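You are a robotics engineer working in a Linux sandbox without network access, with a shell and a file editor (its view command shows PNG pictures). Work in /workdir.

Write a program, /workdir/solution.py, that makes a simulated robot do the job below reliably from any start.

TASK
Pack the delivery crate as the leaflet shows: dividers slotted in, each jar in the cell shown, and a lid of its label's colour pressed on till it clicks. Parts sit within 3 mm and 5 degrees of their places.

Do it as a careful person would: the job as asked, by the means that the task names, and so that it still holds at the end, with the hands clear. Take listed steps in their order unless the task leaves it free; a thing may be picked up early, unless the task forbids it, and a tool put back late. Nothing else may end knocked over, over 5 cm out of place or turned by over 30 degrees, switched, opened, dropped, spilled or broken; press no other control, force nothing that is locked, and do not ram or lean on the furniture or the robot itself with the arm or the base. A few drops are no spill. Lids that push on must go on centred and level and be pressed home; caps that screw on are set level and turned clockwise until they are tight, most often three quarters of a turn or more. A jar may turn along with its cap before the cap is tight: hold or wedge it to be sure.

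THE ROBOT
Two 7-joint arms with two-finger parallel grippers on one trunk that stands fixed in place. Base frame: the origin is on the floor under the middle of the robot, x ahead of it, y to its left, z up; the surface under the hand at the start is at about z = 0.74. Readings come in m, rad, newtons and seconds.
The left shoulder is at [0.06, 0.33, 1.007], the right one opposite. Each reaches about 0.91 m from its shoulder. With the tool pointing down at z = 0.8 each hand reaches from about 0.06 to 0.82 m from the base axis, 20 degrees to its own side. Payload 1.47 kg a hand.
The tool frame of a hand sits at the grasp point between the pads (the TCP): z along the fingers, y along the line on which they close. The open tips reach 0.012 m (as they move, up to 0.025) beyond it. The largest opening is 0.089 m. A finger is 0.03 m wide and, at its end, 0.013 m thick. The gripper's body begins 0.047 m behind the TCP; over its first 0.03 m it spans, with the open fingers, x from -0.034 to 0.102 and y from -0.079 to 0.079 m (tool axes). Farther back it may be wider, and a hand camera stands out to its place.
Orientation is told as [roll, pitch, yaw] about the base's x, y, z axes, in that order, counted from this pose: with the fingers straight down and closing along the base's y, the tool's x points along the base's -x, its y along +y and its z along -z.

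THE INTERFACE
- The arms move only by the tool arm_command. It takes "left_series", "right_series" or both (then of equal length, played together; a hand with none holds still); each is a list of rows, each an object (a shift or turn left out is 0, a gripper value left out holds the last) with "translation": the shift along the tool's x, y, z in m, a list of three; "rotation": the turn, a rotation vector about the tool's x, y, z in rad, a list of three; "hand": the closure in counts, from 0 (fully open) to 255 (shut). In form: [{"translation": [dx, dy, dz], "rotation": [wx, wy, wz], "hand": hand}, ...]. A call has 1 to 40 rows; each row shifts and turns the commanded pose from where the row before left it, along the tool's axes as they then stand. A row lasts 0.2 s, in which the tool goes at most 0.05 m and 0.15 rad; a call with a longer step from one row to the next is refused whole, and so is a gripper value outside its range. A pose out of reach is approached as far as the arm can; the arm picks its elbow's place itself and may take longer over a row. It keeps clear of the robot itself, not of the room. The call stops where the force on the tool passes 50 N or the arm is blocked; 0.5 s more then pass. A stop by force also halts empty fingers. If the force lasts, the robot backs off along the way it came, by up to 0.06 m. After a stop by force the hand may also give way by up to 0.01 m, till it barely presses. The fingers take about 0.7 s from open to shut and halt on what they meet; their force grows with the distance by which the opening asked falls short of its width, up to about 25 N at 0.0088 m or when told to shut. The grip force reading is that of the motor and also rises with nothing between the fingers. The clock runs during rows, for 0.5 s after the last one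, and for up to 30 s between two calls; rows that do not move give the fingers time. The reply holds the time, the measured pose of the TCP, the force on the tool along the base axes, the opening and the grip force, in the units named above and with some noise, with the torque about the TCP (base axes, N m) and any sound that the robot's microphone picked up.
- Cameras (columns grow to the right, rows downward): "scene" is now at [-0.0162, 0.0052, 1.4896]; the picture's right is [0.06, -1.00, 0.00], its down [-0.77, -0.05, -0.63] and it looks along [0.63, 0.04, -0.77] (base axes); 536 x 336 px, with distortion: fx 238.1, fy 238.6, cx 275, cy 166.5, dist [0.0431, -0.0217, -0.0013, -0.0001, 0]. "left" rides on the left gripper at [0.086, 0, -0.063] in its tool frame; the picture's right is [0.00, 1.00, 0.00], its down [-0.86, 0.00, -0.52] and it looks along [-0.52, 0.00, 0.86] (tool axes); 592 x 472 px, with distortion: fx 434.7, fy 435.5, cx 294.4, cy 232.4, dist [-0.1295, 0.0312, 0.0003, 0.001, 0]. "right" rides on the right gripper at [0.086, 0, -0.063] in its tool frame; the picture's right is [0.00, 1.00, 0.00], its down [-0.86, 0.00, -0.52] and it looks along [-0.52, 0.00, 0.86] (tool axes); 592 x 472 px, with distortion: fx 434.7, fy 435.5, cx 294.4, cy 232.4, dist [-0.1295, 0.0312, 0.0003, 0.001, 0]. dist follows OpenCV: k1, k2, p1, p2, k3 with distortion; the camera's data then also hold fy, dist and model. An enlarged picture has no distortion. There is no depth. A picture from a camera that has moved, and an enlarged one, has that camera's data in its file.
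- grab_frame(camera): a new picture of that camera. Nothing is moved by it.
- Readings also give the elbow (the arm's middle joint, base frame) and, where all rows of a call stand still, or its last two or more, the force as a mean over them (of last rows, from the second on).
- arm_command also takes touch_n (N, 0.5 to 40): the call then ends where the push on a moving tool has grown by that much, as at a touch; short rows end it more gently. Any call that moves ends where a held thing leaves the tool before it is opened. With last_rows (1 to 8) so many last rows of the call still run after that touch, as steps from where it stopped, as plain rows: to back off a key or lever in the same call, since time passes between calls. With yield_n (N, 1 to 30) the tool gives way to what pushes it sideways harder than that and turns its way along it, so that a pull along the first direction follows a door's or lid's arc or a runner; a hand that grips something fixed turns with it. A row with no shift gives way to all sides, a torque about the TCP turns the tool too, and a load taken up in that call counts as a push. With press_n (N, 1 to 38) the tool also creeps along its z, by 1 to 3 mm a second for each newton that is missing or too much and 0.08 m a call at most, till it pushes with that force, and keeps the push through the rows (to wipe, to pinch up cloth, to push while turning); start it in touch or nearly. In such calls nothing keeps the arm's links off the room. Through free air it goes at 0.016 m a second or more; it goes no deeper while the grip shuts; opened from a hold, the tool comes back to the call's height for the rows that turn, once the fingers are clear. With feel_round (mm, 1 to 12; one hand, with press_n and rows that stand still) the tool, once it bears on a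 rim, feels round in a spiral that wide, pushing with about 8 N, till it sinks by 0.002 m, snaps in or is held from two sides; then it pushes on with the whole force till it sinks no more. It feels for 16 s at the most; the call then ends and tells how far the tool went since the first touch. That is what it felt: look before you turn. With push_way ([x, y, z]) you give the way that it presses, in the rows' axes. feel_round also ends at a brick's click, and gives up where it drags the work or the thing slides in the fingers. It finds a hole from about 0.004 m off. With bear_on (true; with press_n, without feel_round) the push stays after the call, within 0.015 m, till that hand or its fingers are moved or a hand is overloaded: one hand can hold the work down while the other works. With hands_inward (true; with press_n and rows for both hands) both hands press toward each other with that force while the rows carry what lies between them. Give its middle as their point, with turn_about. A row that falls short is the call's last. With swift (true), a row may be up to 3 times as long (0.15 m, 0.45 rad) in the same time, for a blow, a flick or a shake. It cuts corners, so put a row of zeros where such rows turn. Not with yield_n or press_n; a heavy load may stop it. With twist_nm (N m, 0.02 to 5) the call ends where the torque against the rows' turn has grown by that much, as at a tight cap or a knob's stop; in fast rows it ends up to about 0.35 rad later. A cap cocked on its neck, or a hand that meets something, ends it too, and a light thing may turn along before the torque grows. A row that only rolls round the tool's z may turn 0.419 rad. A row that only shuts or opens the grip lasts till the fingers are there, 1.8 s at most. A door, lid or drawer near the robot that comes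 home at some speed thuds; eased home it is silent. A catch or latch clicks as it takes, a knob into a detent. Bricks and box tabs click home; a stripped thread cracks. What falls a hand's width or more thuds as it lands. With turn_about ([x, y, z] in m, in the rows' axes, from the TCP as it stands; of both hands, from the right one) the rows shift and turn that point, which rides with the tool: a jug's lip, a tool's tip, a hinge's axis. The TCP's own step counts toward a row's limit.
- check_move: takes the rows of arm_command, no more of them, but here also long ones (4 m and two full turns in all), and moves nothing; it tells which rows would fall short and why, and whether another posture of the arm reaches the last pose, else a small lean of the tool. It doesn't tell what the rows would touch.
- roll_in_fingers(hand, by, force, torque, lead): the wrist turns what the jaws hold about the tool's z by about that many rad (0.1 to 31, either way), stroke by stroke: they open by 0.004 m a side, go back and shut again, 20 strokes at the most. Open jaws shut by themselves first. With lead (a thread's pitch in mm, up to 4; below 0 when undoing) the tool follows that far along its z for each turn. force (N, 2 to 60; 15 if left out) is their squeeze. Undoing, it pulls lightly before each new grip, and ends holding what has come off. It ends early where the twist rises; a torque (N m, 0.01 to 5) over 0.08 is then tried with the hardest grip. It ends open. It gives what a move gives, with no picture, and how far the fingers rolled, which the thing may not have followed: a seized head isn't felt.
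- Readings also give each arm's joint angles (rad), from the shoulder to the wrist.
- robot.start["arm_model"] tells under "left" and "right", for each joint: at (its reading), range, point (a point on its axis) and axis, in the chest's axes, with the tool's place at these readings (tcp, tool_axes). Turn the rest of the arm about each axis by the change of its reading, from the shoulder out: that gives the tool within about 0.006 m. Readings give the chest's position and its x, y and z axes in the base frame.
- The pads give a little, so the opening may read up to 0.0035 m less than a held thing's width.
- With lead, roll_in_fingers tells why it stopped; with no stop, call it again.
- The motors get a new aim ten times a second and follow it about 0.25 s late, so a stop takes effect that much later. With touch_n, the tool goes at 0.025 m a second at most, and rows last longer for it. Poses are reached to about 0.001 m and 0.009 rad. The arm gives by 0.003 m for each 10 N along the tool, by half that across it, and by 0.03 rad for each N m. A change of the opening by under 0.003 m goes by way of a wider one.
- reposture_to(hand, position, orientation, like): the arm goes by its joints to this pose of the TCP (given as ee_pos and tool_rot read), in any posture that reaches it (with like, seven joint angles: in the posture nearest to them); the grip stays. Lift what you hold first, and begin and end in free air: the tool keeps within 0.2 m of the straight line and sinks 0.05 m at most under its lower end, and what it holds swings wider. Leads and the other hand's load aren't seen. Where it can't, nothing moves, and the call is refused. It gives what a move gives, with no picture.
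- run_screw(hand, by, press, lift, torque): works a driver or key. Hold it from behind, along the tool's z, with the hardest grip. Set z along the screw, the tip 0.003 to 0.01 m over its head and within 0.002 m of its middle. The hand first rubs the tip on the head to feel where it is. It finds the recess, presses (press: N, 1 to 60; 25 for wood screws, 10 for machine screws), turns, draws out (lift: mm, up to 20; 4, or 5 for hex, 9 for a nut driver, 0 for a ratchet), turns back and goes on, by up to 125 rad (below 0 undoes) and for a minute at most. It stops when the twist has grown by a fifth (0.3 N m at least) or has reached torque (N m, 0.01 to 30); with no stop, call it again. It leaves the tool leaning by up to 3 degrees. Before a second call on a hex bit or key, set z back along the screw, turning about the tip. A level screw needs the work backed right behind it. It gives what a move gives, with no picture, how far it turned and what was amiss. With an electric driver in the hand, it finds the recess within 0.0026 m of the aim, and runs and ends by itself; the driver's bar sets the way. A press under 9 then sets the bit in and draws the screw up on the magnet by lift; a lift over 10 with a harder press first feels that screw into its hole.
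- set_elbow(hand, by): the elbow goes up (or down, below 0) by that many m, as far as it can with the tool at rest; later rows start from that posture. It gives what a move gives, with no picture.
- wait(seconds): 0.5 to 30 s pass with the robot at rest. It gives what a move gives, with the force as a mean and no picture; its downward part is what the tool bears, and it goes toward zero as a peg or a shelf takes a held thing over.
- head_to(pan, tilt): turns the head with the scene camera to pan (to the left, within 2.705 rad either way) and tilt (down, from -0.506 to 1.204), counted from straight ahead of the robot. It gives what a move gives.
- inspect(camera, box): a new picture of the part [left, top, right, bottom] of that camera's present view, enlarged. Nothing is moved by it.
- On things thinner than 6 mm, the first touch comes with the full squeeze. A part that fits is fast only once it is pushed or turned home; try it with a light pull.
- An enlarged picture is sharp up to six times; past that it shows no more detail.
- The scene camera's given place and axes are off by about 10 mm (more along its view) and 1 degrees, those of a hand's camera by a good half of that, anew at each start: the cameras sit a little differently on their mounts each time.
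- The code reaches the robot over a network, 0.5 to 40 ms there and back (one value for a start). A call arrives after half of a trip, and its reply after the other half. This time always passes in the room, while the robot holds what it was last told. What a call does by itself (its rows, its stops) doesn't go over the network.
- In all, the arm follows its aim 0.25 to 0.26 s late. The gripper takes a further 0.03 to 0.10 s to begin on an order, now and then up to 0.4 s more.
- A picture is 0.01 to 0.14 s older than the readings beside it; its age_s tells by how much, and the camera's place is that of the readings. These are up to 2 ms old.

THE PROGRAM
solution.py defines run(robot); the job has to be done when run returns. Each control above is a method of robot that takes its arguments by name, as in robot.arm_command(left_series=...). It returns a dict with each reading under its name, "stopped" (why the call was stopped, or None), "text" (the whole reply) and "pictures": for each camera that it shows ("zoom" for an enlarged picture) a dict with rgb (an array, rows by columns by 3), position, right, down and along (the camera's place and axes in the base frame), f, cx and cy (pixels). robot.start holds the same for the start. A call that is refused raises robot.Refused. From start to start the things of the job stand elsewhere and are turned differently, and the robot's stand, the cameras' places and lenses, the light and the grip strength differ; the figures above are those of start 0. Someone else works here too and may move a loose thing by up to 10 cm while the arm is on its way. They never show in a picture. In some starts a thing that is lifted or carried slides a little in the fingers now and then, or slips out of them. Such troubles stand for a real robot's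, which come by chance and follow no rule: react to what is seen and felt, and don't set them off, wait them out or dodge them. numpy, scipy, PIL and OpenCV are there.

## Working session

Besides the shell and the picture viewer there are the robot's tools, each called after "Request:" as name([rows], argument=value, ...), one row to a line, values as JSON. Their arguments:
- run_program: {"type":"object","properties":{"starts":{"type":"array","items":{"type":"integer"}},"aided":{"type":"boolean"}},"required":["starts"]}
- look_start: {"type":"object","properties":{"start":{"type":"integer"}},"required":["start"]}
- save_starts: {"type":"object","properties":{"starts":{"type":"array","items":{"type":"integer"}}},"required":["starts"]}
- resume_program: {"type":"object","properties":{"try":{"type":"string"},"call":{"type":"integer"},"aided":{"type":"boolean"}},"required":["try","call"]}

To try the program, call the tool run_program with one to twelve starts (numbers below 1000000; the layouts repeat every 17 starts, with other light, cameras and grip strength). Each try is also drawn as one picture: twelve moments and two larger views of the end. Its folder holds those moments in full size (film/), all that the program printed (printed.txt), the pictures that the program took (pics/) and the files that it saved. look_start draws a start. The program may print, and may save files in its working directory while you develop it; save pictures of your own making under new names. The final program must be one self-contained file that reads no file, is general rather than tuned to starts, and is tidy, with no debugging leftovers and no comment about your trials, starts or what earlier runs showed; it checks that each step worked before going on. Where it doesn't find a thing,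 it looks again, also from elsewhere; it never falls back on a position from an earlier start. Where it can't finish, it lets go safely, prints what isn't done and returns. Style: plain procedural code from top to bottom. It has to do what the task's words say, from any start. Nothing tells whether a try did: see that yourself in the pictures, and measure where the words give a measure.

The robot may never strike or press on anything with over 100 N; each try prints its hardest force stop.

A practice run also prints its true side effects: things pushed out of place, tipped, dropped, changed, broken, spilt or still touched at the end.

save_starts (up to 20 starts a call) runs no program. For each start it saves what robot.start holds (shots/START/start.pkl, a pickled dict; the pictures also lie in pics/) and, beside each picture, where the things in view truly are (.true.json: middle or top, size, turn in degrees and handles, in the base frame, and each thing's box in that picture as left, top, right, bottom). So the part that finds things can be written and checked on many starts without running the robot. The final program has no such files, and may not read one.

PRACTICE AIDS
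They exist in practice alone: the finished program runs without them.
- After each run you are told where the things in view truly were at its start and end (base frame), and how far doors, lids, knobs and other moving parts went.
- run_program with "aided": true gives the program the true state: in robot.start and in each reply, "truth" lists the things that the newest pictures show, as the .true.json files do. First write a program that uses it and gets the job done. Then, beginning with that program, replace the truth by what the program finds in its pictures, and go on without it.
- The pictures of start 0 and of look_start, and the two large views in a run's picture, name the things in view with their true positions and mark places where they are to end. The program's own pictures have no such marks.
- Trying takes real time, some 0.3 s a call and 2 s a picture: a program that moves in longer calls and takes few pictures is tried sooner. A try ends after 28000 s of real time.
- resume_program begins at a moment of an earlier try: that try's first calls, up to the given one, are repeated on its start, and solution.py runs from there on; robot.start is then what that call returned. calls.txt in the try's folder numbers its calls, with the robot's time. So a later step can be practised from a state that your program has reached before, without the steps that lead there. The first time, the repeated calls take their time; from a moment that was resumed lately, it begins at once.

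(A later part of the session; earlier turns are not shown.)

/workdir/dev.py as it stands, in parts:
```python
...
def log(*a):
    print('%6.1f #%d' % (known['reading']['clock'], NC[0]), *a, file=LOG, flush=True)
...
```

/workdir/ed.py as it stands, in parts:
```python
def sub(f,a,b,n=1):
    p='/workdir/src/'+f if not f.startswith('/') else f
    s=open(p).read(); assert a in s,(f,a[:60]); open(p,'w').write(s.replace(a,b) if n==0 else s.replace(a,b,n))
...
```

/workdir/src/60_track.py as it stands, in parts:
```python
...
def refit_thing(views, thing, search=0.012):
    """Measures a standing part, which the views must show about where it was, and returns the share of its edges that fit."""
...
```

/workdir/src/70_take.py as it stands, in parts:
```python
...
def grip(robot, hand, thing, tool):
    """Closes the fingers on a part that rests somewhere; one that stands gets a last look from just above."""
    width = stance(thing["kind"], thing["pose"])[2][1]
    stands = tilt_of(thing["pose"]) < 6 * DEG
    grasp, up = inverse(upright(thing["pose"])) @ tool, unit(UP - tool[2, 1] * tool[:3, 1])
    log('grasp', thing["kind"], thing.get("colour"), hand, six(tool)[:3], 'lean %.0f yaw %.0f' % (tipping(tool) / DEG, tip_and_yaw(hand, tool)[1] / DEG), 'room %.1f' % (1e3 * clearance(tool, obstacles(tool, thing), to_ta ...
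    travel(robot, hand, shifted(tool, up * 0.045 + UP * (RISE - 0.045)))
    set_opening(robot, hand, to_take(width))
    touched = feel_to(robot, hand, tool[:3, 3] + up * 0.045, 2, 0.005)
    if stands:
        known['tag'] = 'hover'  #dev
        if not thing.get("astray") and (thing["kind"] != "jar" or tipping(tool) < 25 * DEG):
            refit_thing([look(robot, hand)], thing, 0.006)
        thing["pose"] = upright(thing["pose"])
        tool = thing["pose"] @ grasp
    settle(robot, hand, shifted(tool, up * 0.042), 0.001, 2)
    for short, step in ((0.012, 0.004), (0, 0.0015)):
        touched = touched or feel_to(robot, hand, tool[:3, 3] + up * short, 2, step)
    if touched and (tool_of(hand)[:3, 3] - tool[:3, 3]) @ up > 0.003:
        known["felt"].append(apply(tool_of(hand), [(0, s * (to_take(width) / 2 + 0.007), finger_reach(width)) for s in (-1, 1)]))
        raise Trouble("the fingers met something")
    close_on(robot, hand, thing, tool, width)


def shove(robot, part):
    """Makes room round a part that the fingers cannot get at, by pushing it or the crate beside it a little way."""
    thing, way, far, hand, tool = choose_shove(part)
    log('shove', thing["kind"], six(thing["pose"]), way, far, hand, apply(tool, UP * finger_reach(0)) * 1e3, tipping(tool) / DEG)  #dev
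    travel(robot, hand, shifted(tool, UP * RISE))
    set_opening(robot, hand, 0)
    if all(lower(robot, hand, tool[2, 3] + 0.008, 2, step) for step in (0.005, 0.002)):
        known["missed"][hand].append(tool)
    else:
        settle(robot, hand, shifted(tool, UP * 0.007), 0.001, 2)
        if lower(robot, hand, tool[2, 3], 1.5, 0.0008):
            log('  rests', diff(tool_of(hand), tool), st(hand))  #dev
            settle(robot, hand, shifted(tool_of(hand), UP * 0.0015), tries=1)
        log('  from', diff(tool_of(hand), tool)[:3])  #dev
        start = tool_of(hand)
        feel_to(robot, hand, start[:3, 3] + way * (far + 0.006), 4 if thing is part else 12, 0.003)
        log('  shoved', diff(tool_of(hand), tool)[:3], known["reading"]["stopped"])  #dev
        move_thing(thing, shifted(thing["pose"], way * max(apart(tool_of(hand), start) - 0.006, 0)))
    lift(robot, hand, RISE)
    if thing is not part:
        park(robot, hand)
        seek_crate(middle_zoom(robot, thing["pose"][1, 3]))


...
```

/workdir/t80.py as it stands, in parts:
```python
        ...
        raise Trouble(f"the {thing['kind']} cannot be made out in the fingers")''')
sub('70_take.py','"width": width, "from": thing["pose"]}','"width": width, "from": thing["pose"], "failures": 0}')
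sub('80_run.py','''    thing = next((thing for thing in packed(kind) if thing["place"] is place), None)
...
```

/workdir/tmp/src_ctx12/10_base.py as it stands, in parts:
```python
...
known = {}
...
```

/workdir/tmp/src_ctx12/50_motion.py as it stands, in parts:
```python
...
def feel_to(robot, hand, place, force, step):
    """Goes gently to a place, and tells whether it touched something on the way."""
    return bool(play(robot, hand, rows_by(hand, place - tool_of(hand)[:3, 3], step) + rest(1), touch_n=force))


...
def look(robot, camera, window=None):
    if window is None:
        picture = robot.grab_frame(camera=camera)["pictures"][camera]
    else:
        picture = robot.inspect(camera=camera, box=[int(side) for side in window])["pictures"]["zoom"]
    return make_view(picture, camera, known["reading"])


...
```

```bash
cd /workdir; cat > t82.py <<'EOF'
import glob,re,numpy as np
for d in sorted(glob.glob('runs/02[0136]_start*')):
    L=[l for l in open(d+'/log.txt') if re.search('PLACED|grasp|thing|TROUBLE',l)]
    for i,l in enumerate(L):
        if 'PLACED' in l and i+1<len(L) and 'grasp' in L[i+1] and float(L[i+1].split()[0])==float(l.split()[0]):
            nxt=next((m for m in L[i+1:] if 'PLACED' in m or 'TROUBLE' in m),'')
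            f=lambda s:re.sub(r'\s+',' ',s.split('#')[1]).strip()
            print(d[5:],f(l)[:60],'|',f(L[i+2])[4:70],'|',f(nxt)[4:70])
EOF
python3 t82.py | cut -c1-230
```

```text
020_start172 392 PLACED lid red [-2.04 1.28 0.12 -0. 0. ] 2.4 0.0 | thing lid [-0.46 0.18 0.03 -0. 0. 0. ] [0.79] z 815.1 | PLACED lid red [-1.22 0.98 0.11 -0. 0. ] 1.6 0.0
020_start172 654 PLACED lid yellow [-1.36 1.36 0.13 -0. 0. ] 1.9 0.0 | thing lid [-0.5 -0.09 0.03 -0. 0. 0. ] [0.75] z 815.1 | PLACED lid yellow [-0.52 1.16 0.1 -0. 0. ] 1.3 0.0
020_start178 629 PLACED lid green [-0.52 1.51 0.16 -0. 0. ] 1.6 0.0 | thing lid [-0.19 -1. 0.01 -0. -0. 0. ] [0.78] z 815.0 | PLACED lid green [-1.42 0.63 0.14 -0. 0. ] 1.6 0.0
020_start178 745 PLACED lid yellow [-5.3 -5.42 0.17 -0. 0. ] 7.6 0.0 | thing lid [-0.04 -0.14 0.01 -0. 0. 0. ] [0.89] z 815.0 | PLACED lid yellow [ 0.23 -0.97 0.16 -0. 0. ] 1.0 0.0
020_start179 730 PLACED lid red [-1.86 -0.71 0.13 -0. 0. ] 2.0 0.0 | thing lid [ 0.13 0.36 0.01 -0. -0. 0. ] [0.79] z 815.0 | PLACED lid red [ 0.15 0.42 0.11 -0. 0. ] 0.5 0.0
020_start180 397 PLACED lid yellow [ 2.21 0.48 0.14 -0. 0. ] 2.3 0.0 | thing lid [-0.42 0.79 0.02 0. -0. 0. ] [0.73] z 815.1 | PLACED lid yellow [ 0.51 -0.1 0.12 0. 0. ] 0.5 0.0
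020_start180 652 PLACED lid green [-1.21 -1.94 0.11 -0. -0. ] 2.3 0.0 | thing lid [-0.88 0.06 0. 0. -0. 0. ] [0.96] z 815.0 | PLACED lid green [ 0.71 0.14 0.11 -0. 0. ] 0.7 0.0
020_start180 706 PLACED lid yellow [-0.87 1.74 0.13 -0. 0. ] 1.9 0.0 | thing lid [-0.29 0.15 0.03 -0. 0. 0. ] [0.66] z 815.1 | PLACED lid yellow [ 0.75 0.82 0.1 -0. 0. ] 1.1 0.0
020_start181 599 PLACED lid yellow [-0.8 2.63 0.1 -0. -0. ] 2.7 0.0 | thing lid [0.33 0.71 0.02 0. 0. 0. ] [0.65] z 815.0 | PLACED lid yellow [-0.04 1. 0.1 -0. -0. ] 1.0 0.0
020_start184 712 PLACED lid yellow [-2.16 0.06 0.12 0. 0. ] 2.2 0.0 | thing lid [-0.32 -0.82 0.01 0. 0. 0. ] [0.58] z 815.1 | PLACED lid yellow [ 0.11 -0.22 0.12 0. 0. ] 0.3 0.0
020_start201 289 PLACED jar blue [ 1.86 1.08 0.06 -0. 0. ] 2.1 0.0 | thing jar [ 0.24 -0.18 0.02 -0. -0. 0. ] [0.53] z 748.0 | PLACED jar blue [ 0.4 -0.45 0.07 -0. 0. ] 0.6 0.0
020_start201 503 PLACED lid green [ 2.89 -1.43 0.08 0. 0. ] 3.2 0.0 | thing lid [0.3 0.16 0.01 0. 0. 0. ] [0.76] z 815.0 | PLACED lid green [-0.29 -0.85 0.05 0. 0. ] 0.9 0.0
020_start201 816 PLACED lid green [-4.42 -0.47 0.09 0. 0. ] 4.4 0.0 | thing lid [ 0.29 -0.8 0.01 -0. 0. 0. ] [0.89] z 815.1 | PLACED lid green [ 6.65 -0.29 0.09 0. 0. ] 6.7 0.0
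020_start201 833 PLACED lid green [ 6.65 -0.29 0.09 0. 0. ] 6.7 0.0 | thing lid [-0.12 -0.44 0.02 -0. 0. 0. ] [0.75] z 815.1 | PLACED lid green [0.25 0.22 0.05 0. 0. ] 0.3 0.0
021_start343 669 PLACED lid red [ 0.4 -1.59 0.07 -0. -0. ] 1.6 0.0 | thing lid [ 0.28 0.33 0.02 -0. 0. 0. ] [0.88] z 815.0 | PLACED lid red [ 0.91 0.57 0.08 -0. 0. ] 1.1 0.0
021_start345 421 PLACED lid green [-1.53 2.13 0.11 -0. 0. ] 2.6 0.0 | thing lid [ 0.42 -0.48 0.02 -0. 0. 0. ] [0.62] z 815.0 | PLACED lid green [-0.32 0.63 0.12 -0. 0. ] 0.7 0.0
021_start345 468 PLACED lid blue [-1.07 1.84 0.1 -0. 0. ] 2.1 0.0 | thing lid [-0.2 0.15 0.01 -0. 0. 0. ] [0.65] z 815.0 | PLACED lid blue [ 0.14 0.47 0.11 -0. 0. ] 0.5 0.0
021_start345 637 PLACED lid green [ 1.79 -0.62 0.1 -0. 0. ] 1.9 0.0 | thing lid [ 0.4 -0.38 0.03 0. -0. 0. ] [0.69] z 815.0 | PLACED lid green [-0.7 -0.72 0.09 -0. 0. ] 1.0 0.0
021_start349 459 PLACED lid blue [-1.35 -1.58 0.12 -0. 0. ] 2.1 0.0 | thing lid [ 0.05 -0.08 0.04 -0. -0. 0. ] [0.72] z 815.1 | PLACED lid blue [ 0.01 -0.12 0.13 -0. 0. ] 0.2 0.0
021_start349 720 PLACED lid red [-1.86 -0.21 0.1 -0. 0. ] 1.9 0.0 | thing lid [ 0.02 0.85 0.01 -0. 0. 0. ] [0.75] z 815.0 | PLACED lid red [ 0.41 -0.06 0.12 -0. 0. ] 0.4 0.0
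021_start352 715 PLACED lid blue [3.66 1.93 0.11 0. 0. ] 4.1 0.0 | thing lid [-1.67 0.26 0.02 0. 0. 0. ] [0.52] z 815.0 | PLACED lid blue [-0.27 0.6 0.12 0. 0. ] 0.7 0.0
021_start353 489 PLACED jar blue [-1.77 1.34 0.13 -0. -0. ] 2.2 0.0 | thing jar [ 0.76 -0.53 0.02 -0. -0. 0. ] [0.54] z 748.1 | PLACED jar blue [ 0.17 -0.68 0.1 0. -0. ] 0.7 0.0
021_start353 559 PLACED jar green [-1.1 1.52 0.12 -0. -0. ] 1.9 0.0 | thing jar [ 0.67 -0.21 0.04 0. -0. 0. ] [0.58] z 748.1 | PLACED jar green [ 0.43 -0.51 0.13 -0. 0. ] 0.7 0.0
021_start353 609 PLACED lid green [ 1.33 -2.13 0.14 -0. 0. ] 2.5 0.0 | thing lid [ 0.25 0.02 0.01 -0. 0. 0. ] [0.83] z 815.0 | PLACED lid green [ 0.32 0.58 0.13 -0. 0. ] 0.7 0.0
021_start354 679 PLACED lid red [-0.51 -2.28 0.12 0. 0. ] 2.3 0.0 | thing lid [ 0.88 -0.03 0.02 -0. 0. 0. ] [0.4] z 815.1 | TROUBLE the lid is not where it was None snap
021_start354 714 PLACED lid red [-0.64 -2.46 0.14 0. 0. ] 2.5 0.0 | thing lid [ 0.58 0.37 0.03 -0. 0. 0. ] [0.53] z 815.1 | PLACED lid red [-0.5 0.12 0.07 0. 0. ] 0.5 0.0
021_start354 769 PLACED lid blue [-1.25 -1.23 0.1 0. 0. ] 1.8 0.0 | thing lid [-0.39 0.97 0.01 0. 0. 0. ] [0.48] z 815.0 | TROUBLE the lid is not where it was None snap
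021_start354 804 PLACED lid blue [-1.04 -1.39 0.12 0. 0. ] 1.7 0.0 | thing lid [-0.3 0.54 0.02 0. 0. 0. ] [0.51] z 815.1 | PLACED lid blue [-1.05 0.28 0.09 0. 0. ] 1.1 0.0
021_start354 855 PLACED lid yellow [-1.22 -1.54 0.12 0. 0. ] 2.0 0.0 | thing lid [-0.39 0.25 0.02 0. 0. 0. ] [0.61] z 815.1 | PLACED lid yellow [-0.66 -0.88 0.1 0. 0. ] 1.1 0.0
023_start510 544 PLACED lid green [-1.41 1.38 0.13 -0. 0. ] 2.0 0.0 | thing lid [-0.31 0.41 0.02 -0. 0. 0. ] [0.77] z 815.1 | PLACED lid green [ 0.12 1.17 0.11 -0. 0. ] 1.2 0.0
023_start511 225 PLACED jar blue [-1.4 1.39 0.13 -0. 0. ] 2.0 0.0 | thing jar [ 0.38 0.39 0.01 -0. -0. 0. ] [0.55] z 748.0 | PLACED jar blue [0.56 0.06 0.12 0. 0. ] 0.6 0.0
023_start511 388 PLACED lid red [-1.61 1.1 0.13 -0. 0. ] 1.9 0.0 | thing lid [-0.6 0.27 0.02 -0. 0. 0. ] [0.92] z 815.0 | PLACED lid red [-0.29 0.51 0.14 -0. 0. ] 0.6 0.0
023_start511 442 PLACED lid green [-1.63 1.16 0.13 -0. 0. ] 2.0 0.0 | thing lid [-0.17 -0.24 0.02 0. 0. 0. ] [0.92] z 815.0 | PLACED lid green [-0.68 0.3 0.15 -0. 0. ] 0.8 0.0
023_start511 786 PLACED lid blue [-1.78 1.81 0.13 -0. 0. ] 2.5 0.0 | thing lid [-0.63 0.13 0.01 0. -0. 0. ] [0.77] z 815.0 | PLACED lid blue [ 0.02 1.03 0.14 -0. 0. ] 1.0 0.0
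023_start511 833 PLACED lid red [-1.68 0.93 0.13 -0. 0. ] 1.9 0.0 | thing lid [-0.49 0.15 0. 0. 0. -0. ] [0.84] z 815.0 | PLACED lid red [-0.4 0.31 0.14 -0. 0. ] 0.5 0.0
023_start511 860 PLACED lid green [ 0.45 1.79 0.18 -0. 0. ] 1.9 0.0 | thing lid [-0.71 -0.44 -0.01 -0. -0. -0. ] [0.75] z 815.1 | PLACED lid green [ 0.66 1.43 0.1 -0. 0. ] 1.6 0.0
023_start512 429 PLACED lid blue [-1.06 1.33 0.12 0. 0. ] 1.7 0.0 | thing lid [0.29 0.02 0.01 0. 0. 0. ] [0.8] z 815.1 | PLACED lid blue [-0.37 0.82 0.08 0. 0. ] 0.9 0.0
023_start512 606 PLACED lid green [-1.5 0.87 0.12 0. 0. ] 1.7 0.0 | thing lid [ 0.48 -0.11 0.01 0. 0. 0. ] [0.84] z 815.1 | PLACED lid green [-0.48 0.81 0.1 -0. 0. ] 0.9 0.0
023_start512 692 PLACED lid yellow [-1.68 1.34 0.12 0. 0. ] 2.2 0.0 | thing lid [-0.37 -1.15 0.02 -0. 0. 0. ] [0.81] z 815.1 | PLACED lid yellow [-1.47 1.06 0.1 0. 0. ] 1.8 0.0
023_start512 710 PLACED lid yellow [-1.47 1.06 0.1 0. 0. ] 1.8 0.0 | thing lid [-0.47 -0.99 0.01 0. 0. 0. ] [0.76] z 815.0 | PLACED lid yellow [-1.05 1.15 0.11 0. 0. ] 1.6 0.0
023_start512 814 PLACED lid red [-1.51 0.71 0.09 0. 0. ] 1.7 0.0 | thing lid [-0.56 -0.34 0.01 0. 0. 0. ] [0.88] z 815.0 | PLACED lid red [-0.79 0.65 0.13 0. 0. ] 1.0 0.0
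023_start514 509 PLACED lid blue [-1.94 0.86 0.12 0. 0. ] 2.1 0.0 | thing lid [ 0.02 -0.18 0. 0. 0. -0. ] [0.63] z 815.0 | PLACED lid blue [-0.14 -0.02 0.08 0. 0. ] 0.2 0.0
023_start514 730 PLACED lid yellow [-2.18 0.81 0.12 0. 0. ] 2.3 0.0 | thing lid [-0.69 -0.16 0.01 0. 0. 0. ] [0.8] z 815.0 | PLACED lid yellow [-1.57 1.26 0.14 0. 0. ] 2.0 0.0
023_start514 747 PLACED lid yellow [-1.57 1.26 0.14 0. 0. ] 2.0 0.0 | thing lid [-0.22 -1. 0.01 0. 0. 0. ] [0.79] z 815.1 | PLACED lid yellow [-1.49 0.98 0.15 0. 0. ] 1.8 0.0
023_start514 850 PLACED lid red [-1.31 1.27 0.08 0. 0. ] 1.8 0.0 | thing lid [-1.28 -0.19 -0. 0. 0. -0. ] [0.88] z 815.0 | PLACED lid red [-0.64 0.47 0.08 -0. 0. ] 0.8 0.0
023_start514 878 PLACED lid blue [1.52 0.51 0.17 0. 0. ] 1.6 0.0 | thing lid [0.21 1.01 0.02 0. 0. 0. ] [0.7] z 815.1 | PLACED lid blue [0.52 0.95 0.12 0. 0. ] 1.1 0.0
023_start516 331 PLACED lid red [-1.43 0.76 0.14 -0. -0. ] 1.6 0.0 | thing lid [-0.42 0.06 0.02 -0. 0. 0. ] [0.86] z 815.1 | PLACED lid red [-0.95 0.44 0.15 -0. -0. ] 1.1 0.0
023_start516 376 PLACED lid green [-0.84 1.45 0.13 -0. -0. ] 1.7 0.0 | thing lid [-0.02 -0.07 0.02 -0. 0. 0. ] [0.88] z 815.0 | PLACED lid green [-0.81 0.71 0.14 -0. 0. ] 1.1 0.0
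023_start516 426 PLACED lid blue [-1.59 0.25 0.13 -0. 0. ] 1.6 0.0 | thing lid [ 0.49 0.09 -0.01 0. -0. -0. ] [0.75] z 815.0 | PLACED lid blue [-0.28 0.46 0.14 0. 0. ] 0.6 0.0
023_start516 527 PLACED jar yellow [-1.11 2.31 0.12 0. -0. ] 2.6 0.0 | thing jar [ 0.07 -0.42 0.02 -0. -0. 0. ] [0.56] z 748.0 | PLACED jar yellow [ 0.07 -0.09 0.16 0. -0. ] 0.2 0.0
023_start516 724 PLACED lid red [-0.51 1.67 0.11 0. -0. ] 1.8 0.0 | thing lid [-0.39 -0.49 -0. 0. -0. -0. ] [0.86] z 815.0 | PLACED lid red [-0.37 1.13 0.11 0. -0. ] 1.2 0.0
023_start518 431 PLACED lid blue [-0.78 1.5 0.07 -0. 0. ] 1.7 0.0 | thing lid [-0.72 0.37 0.02 -0. 0. 0. ] [0.73] z 815.0 | PLACED lid blue [-0.2 1.22 0.04 -0. 0. ] 1.2 0.0
023_start520 394 PLACED lid blue [-0.69 1.61 0.12 -0. 0. ] 1.8 0.0 | thing lid [-0.44 0.56 0.01 -0. 0. 0. ] [0.74] z 815.1 | PLACED lid blue [-0.18 1.06 0.12 -0. 0. ] 1.1 0.0
023_start520 671 PLACED lid red [-1.15 1.5 0.12 -0. 0. ] 1.9 0.0 | thing lid [-0.1 -0.05 0.01 -0. 0. 0. ] [0.88] z 815.0 | PLACED lid red [-0.4 0.92 0.11 -0. 0. ] 1.0 0.0
023_start522 434 PLACED lid blue [-1.35 2.77 0.11 -0. 0. ] 3.1 0.0 | thing lid [-0.18 0.89 0.01 -0. 0. 0. ] [0.75] z 815.0 | PLACED lid blue [ 0.36 -0.29 0.08 -0. 0. ] 0.5 0.0
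023_start522 622 PLACED lid green [-0.78 2.12 0.1 -0. 0. ] 2.3 0.0 | thing lid [-0.18 0.28 0.01 -0. 0. 0. ] [0.81] z 815.0 | PLACED lid green [ 0.43 -0.19 0.08 -0. 0. ] 0.5 0.0
023_start522 734 PLACED lid red [-1.63 -0.58 0.09 -0. 0. ] 1.7 0.0 | thing lid [-0.24 0.72 -0. 0. -0. -0. ] [0.86] z 815.0 | PLACED lid red [ 0.04 0.27 0.13 -0. -0. ] 0.3 0.0
023_start524 486 PLACED lid green [1.72 0.03 0.09 0. 0. ] 1.7 0.0 | thing lid [-0.76 1.08 0.01 0. -0. 0. ] [0.72] z 815.1 | PLACED lid green [-0.25 -0.88 0.07 0. -0. ] 0.9 0.0
023_start525 542 PLACED lid yellow [-1.18 1.78 0.14 -0. 0. ] 2.1 0.0 | thing lid [ 0.14 0.38 0.02 -0. 0. 0. ] [0.69] z 815.1 | PLACED lid yellow [-0.48 0.71 0.13 -0. 0. ] 0.9 0.0
026_start681 211 PLACED jar blue [-1.21 1.83 0.09 -0. -0. ] 2.2 0.0 | thing jar [ 0.75 -0.07 0. 0. -0. 0. ] [0.41] z 748.0 | TROUBLE the jar is not where it was None
026_start681 239 PLACED jar blue [-1.19 1.81 0.12 -0. -0. ] 2.2 0.0 | thing jar [ 0.83 -0.09 0.02 0. -0. 0. ] [0.36] z 748.1 | TROUBLE the jar is not where it was None
026_start682 341 PLACED lid yellow [-2.19 0.26 0.07 -0. 0. ] 2.2 0.0 | thing lid [-0.64 -0.8 -0.01 -0. -0. -0. ] [0.57] z 816.0 | PLACED lid yellow [-0.63 0.75 0.06 -0. 0. ] 1.0 0.0
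026_start682 502 PLACED jar blue [-1.38 2.07 0.08 -0. -0. ] 2.5 0.0 | thing jar [-0.07 0.14 0.03 0. -0. 0. ] [0.55] z 748.0 | PLACED jar blue [ 0.09 -0.52 0.1 -0. 0. ] 0.5 0.0
026_start682 662 PLACED lid green [-1.67 -0.09 0.09 -0. 0. ] 1.7 0.0 | thing lid [ 0.48 -0.63 -0. -0. -0. -0. ] [0.82] z 816.0 | PLACED lid green [-0.35 -0.04 0.06 -0. 0. ] 0.4 0.0
026_start684 347 PLACED lid red [-2.44 1.06 0.06 -0. 0. ] 2.7 0.0 | thing lid [ 0.47 0.16 -0.02 0. -0. -0. ] [0.83] z 816.0 | PLACED lid red [ 0.24 0.77 0.06 -0. 0. ] 0.8 0.0
026_start684 415 PLACED lid green [-1.67 2.43 0.05 -0. 0. ] 2.9 0.0 | thing lid [ 0.19 0.06 -0.02 0. -0. -0. ] [0.83] z 815.9 | PLACED lid green [-0.71 -0.29 0.08 -0. 0. ] 0.8 0.0
026_start684 713 PLACED lid yellow [-1.93 2.4 0.08 -0. 0. ] 3.1 0.0 | thing lid [ 0.58 0.1 -0.01 0. -0. -0. ] [0.75] z 816.0 | PLACED lid yellow [ 0.13 -0.27 0.07 -0. 0. ] 0.3 0.0
026_start685 557 PLACED lid green [-2.5 -3.45 0.05 -0. 0. ] 4.3 0.0 | thing lid [ 0.77 -0.43 -0.01 -0. -0. -0. ] [0.76] z 816.0 | PLACED lid green [-0.63 -0.15 0.02 -0. 0. ] 0.6 0.0
026_start687 426 PLACED lid blue [-2.05 1.22 0.07 -0. -0. ] 2.4 0.0 | thing lid [ 0.23 0.6 -0.01 0. -0. -0. ] [0.73] z 816.0 | PLACED lid blue [ 0.67 0.19 0.1 -0. -0. ] 0.7 0.0
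026_start687 686 PLACED lid red [-0.72 2.36 0.06 -0. -0. ] 2.5 0.0 | thing lid [ 0.36 0.69 -0.03 0. -0. -0. ] [0.72] z 816.0 | PLACED lid red [ 0.82 0.14 0.07 -0. 0. ] 0.8 0.0
026_start689 385 PLACED lid red [-0.88 1.39 0.08 -0. -0. ] 1.6 0.0 | thing lid [ 0.15 0.43 -0.01 0. -0. -0. ] [0.88] z 816.0 | PLACED lid red [-0.02 0.57 0.05 -0. -0. ] 0.6 0.0
026_start689 679 PLACED lid green [-1.58 -0.82 0.07 -0. 0. ] 1.8 0.0 | thing lid [ 0.51 -0.4 -0. -0. -0. 0. ] [0.91] z 816.0 | PLACED lid green [-0.43 -0.52 0.03 -0. 0. ] 0.7 0.0
026_start691 427 PLACED lid blue [-1.49 0.83 0.08 -0. 0. ] 1.7 0.0 | thing lid [-0.38 0.58 -0. 0. -0. -0. ] [0.78] z 816.0 | PLACED lid blue [ 1.02 0.64 0.06 -0. 0. ] 1.2 0.0
026_start691 587 PLACED lid green [-1.28 1.32 0.06 -0. 0. ] 1.8 0.0 | thing lid [ 0.41 0.5 -0.03 0. -0. -0. ] [0.77] z 816.0 | PLACED lid green [ 0.57 -0.73 0.08 -0. 0. ] 0.9 0.0
026_start691 632 PLACED lid yellow [-1.21 1.2 0.07 -0. 0. ] 1.7 0.0 | thing lid [ 0.03 0.3 -0.02 0. -0. -0. ] [0.8] z 816.0 | PLACED lid yellow [-0.27 0.21 0.04 -0. 0. ] 0.3 0.0
026_start691 705 PLACED lid red [-1.46 0.68 0.05 -0. 0. ] 1.6 0.0 | thing lid [-0.08 0.42 -0.03 0. -0. -0. ] [0.67] z 816.0 | PLACED lid red [ 0.33 -0.32 0.06 -0. 0. ] 0.5 0.0
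026_start692 425 PLACED lid yellow [-1.09 2.13 0.07 -0. -0. ] 2.4 0.0 | thing lid [ 0.4 0.77 -0. 0. -0. -0. ] [0.89] z 816.0 | PLACED lid yellow [ 0.39 -0.29 0.05 0. -0. ] 0.5 0.0
026_start692 724 PLACED lid green [-2.13 1.59 0.04 0. 0. ] 2.7 0.0 | thing lid [ 0.16 0.04 -0.02 0. -0. -0. ] [0.84] z 816.0 | PLACED lid green [-0.67 0.14 0.04 0. 0. ] 0.7 0.0
026_start693 410 PLACED lid red [-1.04 1.69 0.03 -0. 0. ] 2.0 0.0 | thing lid [-0.34 -0.74 -0.01 -0. -0. -0. ] [0.9] z 816.0 | PLACED lid red [ 1.01 -0.02 0.05 -0. 0. ] 1.0 0.0
026_start693 463 PLACED lid green [-1.11 2.66 0.02 -0. 0. ] 2.9 0.0 | thing lid [ 0.19 0.72 -0.02 0. -0. -0. ] [0.8] z 815.9 | PLACED lid green [ 1.99 -0.92 0.05 -0. 0. ] 2.2 0.0
026_start693 481 PLACED lid green [ 1.99 -0.92 0.05 -0. 0. ] 2.2 0.0 | thing lid [ 0.61 1.56 -0.01 0. -0. -0. ] [0.83] z 816.0 | PLACED lid green [ 1.29 0.16 0.05 -0. 0. ] 1.3 0.0
026_start693 646 PLACED jar green [-0.9 1.91 0.08 -0. -0. ] 2.1 0.0 | thing jar [ 0.36 -0.89 0.01 0. 0. 0. ] [0.56] z 748.0 | PLACED jar green [ 0.79 0.41 0.1 -0. -0. ] 0.9 0.0
026_start693 698 PLACED lid green [-0.8 1.87 0.04 -0. 0. ] 2.0 0.0 | thing lid [-1.5 0.2 -0.01 -0. 0. -0. ] [0.85] z 816.0 | PLACED lid green [ 0.5 0.54 0.05 -0. 0. ] 0.7 0.0
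026_start693 752 PLACED lid yellow [-0.46 1.69 0.05 -0. 0. ] 1.8 0.0 | thing lid [-0.05 0.32 -0.01 0. -0. -0. ] [0.84] z 816.0 | PLACED lid yellow [ 0.55 0.89 0.06 -0. 0. ] 1.1 0.0
026_start693 829 PLACED lid red [-1.55 0.44 0.03 -0. 0. ] 1.6 0.0 | thing lid [-0.13 1.06 -0.03 0. -0. -0. ] [0.81] z 816.0 | PLACED lid red [ 1.68 -0.37 0.03 -0. -0. ] 1.7 0.0
026_start693 850 PLACED lid red [ 1.68 -0.37 0.03 -0. -0. ] 1.7 0.0 | thing lid [ 0.14 1.68 -0.01 0. 0. -0. ] [0.8] z 816.0 | PLACED lid red [ 0.95 -1.13 0.03 -0. -0. ] 1.5 0.0
026_start694 375 PLACED lid blue [ 2.25 -0.79 0.09 0. 0. ] 2.4 0.0 | thing lid [-0.09 -1.09 -0.03 -0. -0. -0. ] [0.84] z 816.0 | PLACED lid blue [ 0.02 -0.03 0.07 0. 0. ] 0.1 0.0
026_start694 503 PLACED lid red [ 0.88 -2.73 0.04 0. 0. ] 2.9 0.0 | thing lid [ 0.02 0.15 -0.01 0. -0. -0. ] [0.89] z 816.0 | PLACED lid red [-0.33 -0.99 0.05 0. 0. ] 1.0 0.0
026_start694 584 PLACED lid yellow [2.18 2.87 0.07 0. 0. ] 3.6 0.0 | thing lid [-0.09 -0.85 -0.01 -0. -0. -0. ] [0.77] z 816.0 | PLACED lid yellow [-0.19 0.04 0.07 0. 0. ] 0.2 0.0
026_start694 780 PLACED lid blue [2.22 0.17 0.09 0. 0. ] 2.2 0.0 | thing lid [ 0.55 -1.07 0. -0. -0. 0. ] [0.9] z 816.0 | PLACED lid blue [-0. -0.2 0.08 0. 0. ] 0.2 0.0
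026_start695 555 PLACED lid red [-0.13 1.97 0.03 -0. -0. ] 2.0 0.0 | thing lid [-0.01 0.37 -0.01 0. -0. -0. ] [0.85] z 816.0 | PLACED lid red [ 0.95 -0.23 0.04 -0. -0. ] 1.0 0.0
026_start695 653 PLACED lid blue [-3.15 2.17 0.02 -0. -0. ] 3.8 0.0 | thing lid [ 0.24 0.3 -0. 0. -0. -0. ] [0.7] z 816.0 | PLACED lid blue [ 0.28 -0.21 0.08 -0. 0. ] 0.4 0.0
026_start695 835 PLACED lid green [-2.73 2.48 0.04 -0. 0. ] 3.7 0.0 | thing lid [ 0.3 0.22 -0.02 0. -0. -0. ] [0.83] z 816.0 | PLACED lid green [ 0.7 0.26 0.06 -0. -0. ] 0.7 0.0
026_start695 954 PLACED lid blue [ 0.02 1.74 0.05 -0. -0. ] 1.7 0.0 | thing lid [ 0.44 0.43 -0. 0. -0. -0. ] [0.81] z 816.0 | PLACED lid blue [ 0.31 0.47 0.04 -0. -0. ] 0.6 0.0
026_start696 387 PLACED lid yellow [-1.7 -0.18 0.06 -0. 0. ] 1.7 0.0 | thing lid [ 0.02 -1.07 -0. -0. -0. -0. ] [0.71] z 816.0 | PLACED lid yellow [ 0.1 1.22 0.04 -0. 0. ] 1.2 0.0
026_start696 479 PLACED lid green [-0.91 1.74 0.06 -0. 0. ] 2.0 0.0 | thing lid [-0.11 -0.05 -0.01 0. -0. -0. ] [0.76] z 816.0 | PLACED lid green [ 0.13 0.17 0.08 -0. 0. ] 0.2 0.0
026_start696 743 PLACED lid blue [-1.67 0.57 0.09 -0. 0. ] 1.8 0.0 | thing lid [-0.13 -0.27 -0.01 0. -0. -0. ] [0.82] z 816.0 | PLACED lid blue [ 0.06 -0.35 0.09 -0. 0. ] 0.4 0.0
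026_start696 791 PLACED lid red [-1.54 1.22 0.07 -0. 0. ] 2.0 0.0 | thing lid [-0.03 -0.28 -0.02 0. -0. -0. ] [0.67] z 816.0 | PLACED lid red [-0.21 0.36 0.06 -0. 0. ] 0.4 0.0
```

```bash
cd /workdir; cat > t83.py <<'EOF'
from ed import *
sub('70_take.py','''            refit_thing([look(robot, hand)], thing, 0.006)
''','''            try:
                refit_thing([look(robot, hand)], thing, 0.006)
            except Trouble:
                # A packed part has only just been measured and cannot have left its cell.
                if "place" not in thing:
                    raise
''')
sub('70_take.py','''        feel_to(robot, hand, start[:3, 3] + way * (far + 0.006), 4 if thing is part else 12, 0.003)
''','''        if feel_to(robot, hand, start[:3, 3] + way * (far + 0.006), 4 if thing is part else 12, 0.003):
            known["missed"][hand].append(tool)
''')
EOF
python3 t83.py; ./build.sh final; python3 chk.py | grep -E "UNDEF|^unused \["; cat src/20_pictures.py src/30_fit.py | grep -v '#dev$'
```

```text
unused ['rim_points', 'run']
# ---------------------------------------------------------------- pictures

def make_view(picture, camera, reading):
    """A picture with its camera's data and the hands' poses at that moment."""
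    u, _, vt = np.linalg.svd(np.array([picture["right"], picture["down"], picture["along"]]).T)
    view = {"camera": camera, "pose": frame(picture["position"], u @ vt),
            "rgb": cv2.GaussianBlur(((picture["rgb"] / 255) ** 2 * known["balance"][camera]).astype(np.float32), (0, 0), 0.7),
            "focal": np.array([picture["f"], picture.get("fy", picture["f"])]),
            "centre": np.array([picture["cx"], picture["cy"]]),
            "dist": np.array(picture.get("dist", np.zeros(5)), float),
            "tools": {hand: tool_in(reading, hand) for hand in SIDE},
            "widths": {hand: reading[hand + "_width"] for hand in SIDE},
            "elbows": {hand: np.array(reading[hand + "_elbow"]) for hand in SIDE}}
    if camera in SIDE:
        # A hand camera's data are finer than the tool's readings, and tell those readings' offset.
        tool = view["pose"] @ inverse(frame(CAMERA_AT, rot((0, -CAMERA_TIP, 0)) @ rot(UP * np.pi / 2)))
        read = view["tools"][camera]
        known["offset"][camera] += 0.3 * np.r_[tool[:3, 3] - read[:3, 3], rotvec(tool[:3, :3] @ read[:3, :3].T)]
        view["tools"][camera] = tool
    return view


def tool_in(reading, hand):
    offset = known["offset"][hand]
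    axes = rot(offset[3:]) @ Rotation.from_euler("xyz", reading[hand + "_tool_rot"]).as_matrix() @ DOWN
    return frame(reading[hand + "_ee_pos"] + offset[:3], axes)


def eye_of(view, mount=None):
    """The camera's pose, with its mounting error taken out."""
    return view["pose"] @ nudge(known["mount"][view["camera"]] if mount is None else mount)


def project(view, points, eye=None):
    q = apply(inverse(eye_of(view) if eye is None else eye), points)
    depth = np.maximum(q[..., 2], 1e-4)
    x, y = q[..., 0] / depth, q[..., 1] / depth
    k1, k2, p1, p2, _ = view["dist"]
    r = np.minimum(x * x + y * y, 2.0)
    gain = 1 + k1 * r + k2 * r * r
    bent = np.stack([x * gain + 2 * p1 * x * y + p2 * (r + 2 * x * x),
                     y * gain + 2 * p2 * x * y + p1 * (r + 2 * y * y)], -1)
    return bent * view["focal"] + view["centre"]


def on_level(view, pixels, z):
    """Where the pixels' rays meet the level z."""
    lens = np.array([[view["focal"][0], 0, view["centre"][0]], [0, view["focal"][1], view["centre"][1]], [0, 0, 1]])
    plain = cv2.undistortPoints(np.asarray(pixels, float).reshape(-1, 1, 2), lens, view["dist"]).reshape(-1, 2)
    eye = eye_of(view)
    rays = np.c_[plain, np.ones(len(plain))] @ eye[:3, :3].T
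    return eye[:3, 3] + rays * ((z - eye[2, 3]) / np.minimum(rays[:, 2], -1e-3))[:, None]


def in_picture(view, pixels, margin=3):
    rows, columns = view["rgb"].shape[:2]
    return ((pixels > margin) & (pixels < np.array([columns, rows]) - 1 - margin)).all(-1)


def sample(image, pixels):
    """The image's values at pixels given as an array of any shape."""
    spots = [pixels[..., 1], pixels[..., 0]]
    if image.ndim == 2:
        return ndimage.map_coordinates(image, spots, order=1, mode="nearest")
    return np.stack([sample(image[..., k], pixels) for k in range(image.shape[2])], -1)


def hidden(points, eye, boxes):
    """Which points lie behind one of the boxes, seen from the eye's place."""
    behind = np.zeros(len(points), bool)
    for pose, half in boxes:
        start = apply(inverse(pose), points)
        way = apply(inverse(pose), eye) - start
        way[np.abs(way) < 1e-9] = 1e-9
        a, b = (-half - start) / way, (half - start) / way
        behind |= np.maximum(np.minimum(a, b).max(1), 0) < np.minimum(np.maximum(a, b).min(1), 1)
    return behind


def finger_reach(width):
    """How far the finger tips stand beyond the TCP at an opening."""
    return np.interp(width, [0, 0.025, 0.05, 0.07, 0.089], [0.025, 0.025, 0.0225, 0.0185, 0.012])


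def hand_boxes(tool, width, grow=0.0, shut=None):
    """Body, camera, wrist, plug, fingers and knuckles of a hand, with the room that they sweep in shutting to a width."""
    shut = width if shut is None else shut
    tip, g = finger_reach(shut), np.full(3, grow)
    parts = [((-0.038, -0.079, -0.15), (0.038, 0.079, -0.047)), ((0.03, -0.045, -0.11), (0.105, 0.045, -0.047)),
             ((-0.055, -0.055, -0.29), (0.055, 0.055, -0.15)), ((-0.062, -0.03, -0.16), (-0.03, 0.03, -0.1))]
    for s in (-1, 1):
        parts.append(((-0.015, s * shut / 2, tip - 0.04), (0.015, s * (width / 2 + 0.013), tip)))
        parts.append(((-0.018, s * shut / 2, -0.06), (0.018, s * (width / 2 + 0.034), tip - 0.04)))
    return [box(tool, np.minimum(a, b) - g, np.maximum(a, b) + g) for a, b in parts]


def hands_in(view):
    """The boxes of the hands and arms that may cover something in a view."""
    boxes = []
    for hand in SIDE:
        tool, elbow = view["tools"][hand], view["elbows"][hand]
        parts = hand_boxes(tool, view["widths"][hand], 0.0015)
        arm = [beam(SHOULDER[hand], elbow, 0.07), beam(elbow, apply(tool, (0, 0, -0.27)), 0.06)]
        boxes += parts[4:] if hand == view["camera"] else parts + arm
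    return boxes


def channel(view, name):
    """An image in which the named kind of thing stands out. Its brightness is linear where edges must be exact."""
    if name not in view:
        light = view["rgb"].sum(-1) + 0.01
        r, g, b = np.moveaxis(np.sqrt(view["rgb"]), -1, 0)
        if name == "light":
            image = cv2.GaussianBlur(light, (0, 0), 3)
        elif name == "wood":
            image = 0.5 * light
        elif name == "any":
            image = view["rgb"] * np.array([0.8, 1.0, 1.4], np.float32)
        elif name == "glass":
            levels = np.log(view["rgb"] + 0.006)
            image = 0.15 * levels.mean(-1) - 0.3 * levels.std(-1)
        elif name == "board":
            image = np.clip(np.minimum(r - g - 1.1 * (g - b), 3.5 * (g - b) - (r - g)) / (r + g + b + 0.08) * 14, 0, 1)
        elif name.endswith(" tint"):
            image = {"red": r - g - 0.8 * np.abs(g - b), "yellow": np.minimum(g, r) - b - 0.5 * (r - g).clip(0),
                     "green": g - np.maximum(r, b), "blue": b - np.maximum(r, g)}[name.split()[0]] / (r + g + b + 0.08)
        else:
            image = {"red": 1.12 * r - g - 0.8 * np.abs(g - b), "yellow": 1.12 * np.minimum(g, r) - b - 0.5 * (r - g).clip(0),
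                     "green": 1.12 * g - np.maximum(r, b), "blue": 1.12 * b - np.maximum(r, g)}[name] / np.sqrt(np.median(light))
        view[name] = image
    return view[name]


# ---------------------------------------------------------------- fitting shapes to the edges in pictures
# A shape gives, for an eye's place in its own axes, the edge points that it shows, their
# tangents and the way into the face that they bound.

def line(a, b, inward, step=0.004, trim=0.001):
    a, b = np.array(a, float), np.array(b, float)
    length = np.linalg.norm(b - a)
    count = max(1, int(length / step))
    along = trim + (np.arange(count) + 0.5) / count * (length - 2 * trim)
    return np.c_[a + np.outer(along, unit(b - a)), np.tile(unit(b - a), (count, 1)), np.tile(inward, (count, 1))]


def edge_points(view, shape, pose, eye, blockers):
    """The shape's edge points that the view shows, with their pixels and inward normals."""
    edges = shape(apply(inverse(pose), eye[:3, 3]))
    points = apply(pose, edges[:, :3])
    pixels = project(view, points, eye)
    keep = in_picture(view, pixels)
    keep[keep] = ~hidden(points[keep], eye[:3, 3], hands_in(view) + list(blockers))
    edges, pixels = edges[keep], pixels[keep]
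    along = project(view, apply(pose, edges[:, :3] + 1e-4 * edges[:, 3:6]), eye) - pixels
    inward = project(view, apply(pose, edges[:, :3] + 1e-4 * edges[:, 6:9]), eye) - pixels
    normals = unit(along)[:, ::-1] * [1, -1]
    normals *= np.where((normals * inward).sum(1) < 0, -1, 1)[:, None]
    return edges[:, :3], pixels, normals


def rise(image, pixels, normals, gap):
    """How much the image rises along the normals; of an image with several layers, how much it changes."""
    change = sample(image, pixels + gap * normals) - sample(image, pixels - gap * normals)
    return change if image.ndim == 2 else np.linalg.norm(change, axis=-1)


def full_rise(view, name, pixels):
    """The rise that makes a clear edge at these pixels."""
    return 0.15 * sample(channel(view, "light"), pixels) if name in ("wood", "any") else np.full(pixels.shape[:-1], 0.05)


def nearest_edges(view, name, pixels, normals, reach):
    """For each point, the offset along its normal to the best edge within reach, and how clear that edge is."""
    offsets = np.arange(-reach - 1, reach + 1.01, 0.5)
    spots = pixels[:, None] + offsets[:, None] * normals[:, None]
    across = normals[:, None, ::-1] * [1, -1]
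    profile = sum(rise(channel(view, name), spots + k * across, normals[:, None], 0.7) for k in (-1, 0, 1)) / 3
    peak = (profile[:, 1:-1] >= profile[:, :-2]) & (profile[:, 1:-1] > profile[:, 2:])
    merit = np.where(peak, profile[:, 1:-1], 0) * np.exp(-0.5 * (offsets[1:-1] / (0.7 * reach)) ** 2)
    best, rows = merit.argmax(1) + 1, np.arange(len(pixels))
    a, b, c = profile[rows, best - 1], profile[rows, best], profile[rows, best + 1]
    fine = np.clip(0.5 * (a - c) / np.minimum(a - 2 * b + c, -1e-9), -0.5, 0.5)
    clear = np.clip(3 * b / full_rise(view, name, pixels) - 0.2, 0, 1)
    return offsets[best] + 0.5 * fine, np.where(merit.max(1) > 0, clear, 0)


def fit(sights, spread, reaches=(4, 2, 1.5), start=None):
    """Finds the numbers that lay shapes on the pictures' edges.

    A sight is (view, channel name, shape, place, blockers); place(numbers) gives the shape's and
    the camera's pose. spread tells how far from zero each number may be expected. Returns the
    numbers and, for each sight, the share of its points that lie on an edge.
    """
    spread = np.array(spread, float)
    x = np.zeros(len(spread)) if start is None else np.array(start, float)
    for reach in reaches:
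        found = []
        for view, name, shape, place, blockers in sights:
            points, pixels, normals = edge_points(view, shape, *place(x), blockers)
            offsets, clear = nearest_edges(view, name, pixels, normals, reach)
            found.append((points, pixels + offsets[:, None] * normals, normals, clear))

        def misses(numbers):
            parts = []
            for (view, _, _, place, _), (points, goals, normals, _) in zip(sights, found):
                pose, eye = place(numbers)
                parts.append(((project(view, apply(pose, points), eye) - goals) * normals).sum(1))
            return np.concatenate(parts)

        strength = np.concatenate([entry[3] for entry in found])
        miss = misses(x)
        change = np.array([(misses(x + step) - miss) / 1e-3 for step in np.diag(spread * 1e-3)]).T
        move = np.zeros(len(x))
        for scale in np.geomspace(reach, max(0.4, reach / 4), 6):
            weight = strength / (1 + ((miss + change @ move) / scale) ** 2) / 2
            move = np.linalg.solve(change.T @ (change * weight[:, None]) + np.eye(len(x)),
                                   -change.T @ (weight * miss) - x / spread)
        x = x + move * spread
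    good = (np.abs(misses(x)) < 1.0) & (strength > 0.1)
    ends = np.cumsum([len(entry[0]) for entry in found])[:-1]
    return x, [part.sum() / max(len(part), 12) for part in np.split(good, ends)]


def match_scores(views, name, shape, pose, candidates, blockers=(), gap=1.5):
    """For poses near a given one, how much the shape's edges stand out in the views, from 0 to 1."""
    candidates, total, count = np.array(candidates), np.zeros(len(candidates)), 0
    for view in views:
        eye = eye_of(view)
        points, _, normals = edge_points(view, shape, pose, eye, blockers)
        every = len(points) // 120 + 1
        points, normals = points[::every], normals[::every]
        for first in range(0, len(candidates), 2000):
            batch = candidates[first:first + 2000]
            pixels = project(view, points @ batch[:, :3, :3].transpose(0, 2, 1) + batch[:, None, :3, 3], eye)
            clear = np.tanh(rise(channel(view, name), pixels, normals, gap) / full_rise(view, name, pixels) / 1.5)
            total[first:first + 2000] += (clear * in_picture(view, pixels)).sum(1)
        count += len(points)
    return total / max(count, 12)


def best_match(views, name, shape, pose, candidates, blockers=(), gap=1.5):
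    """Of a pose and others near it, the one whose edges stand out most in the views."""
    candidates = [pose] + list(candidates)
    return candidates[match_scores(views, name, shape, pose, candidates, blockers, gap).argmax()]


def around(pose, far, step, turns=(0,)):
    """Poses on a level grid around a pose."""
    grid = np.arange(-far, far + step / 2, step)
    turned = [pose @ flat(0, 0, 0, turn) for turn in turns]
    return [shifted(one, (x, y, 0)) for one in turned for x in grid for y in grid]


def refit(views, name, shape, pose, spread, blockers=(), reaches=(4, 2, 1.5), about=None):
    """A thing's pose fitted to the views, and each view's share of edge points.

    The spread is meant in the thing's own axes, or in those of the pose given as about.
    """
    about = pose if about is None else about
    eyes, within = [eye_of(view) for view in views], inverse(about) @ pose
    x, shares = fit([(view, name, shape, lambda x, eye=eye: (about @ nudge(x) @ within, eye), blockers)
                     for view, eye in zip(views, eyes)], spread, reaches)
    return about @ nudge(x) @ within, shares


def follow(views, name, shape, pose, spread, blockers, candidates, gap, about=None, starts=1, bonus=lambda pose: 0):
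    """Fits a thing where it was, or from the best few candidate poses if its share of edges and its bonus are greater there."""
    best = refit(views, name, shape, pose, spread, blockers, (3, 2, 1.5), about)
    bar, candidates = np.mean(best[1]) + bonus(best[0]) + 0.04, np.array(candidates)
    scores = match_scores(views, name, shape, pose, candidates, blockers, gap)
    for _ in range(starts):
        start = candidates[scores.argmax()]
        scores[(np.abs(candidates - start)[:, :3] < (0.06, 0.06, 0.06, 0.004)).all((1, 2))] = -1
        moved = refit(views, name, shape, start, spread, blockers, (2.5 * gap, 1.5 * gap, 2, 1.5), about)
        if np.mean(moved[1]) + bonus(moved[0]) > bar:
            best, bar = moved, np.mean(moved[1]) + bonus(moved[0])
    return best
```

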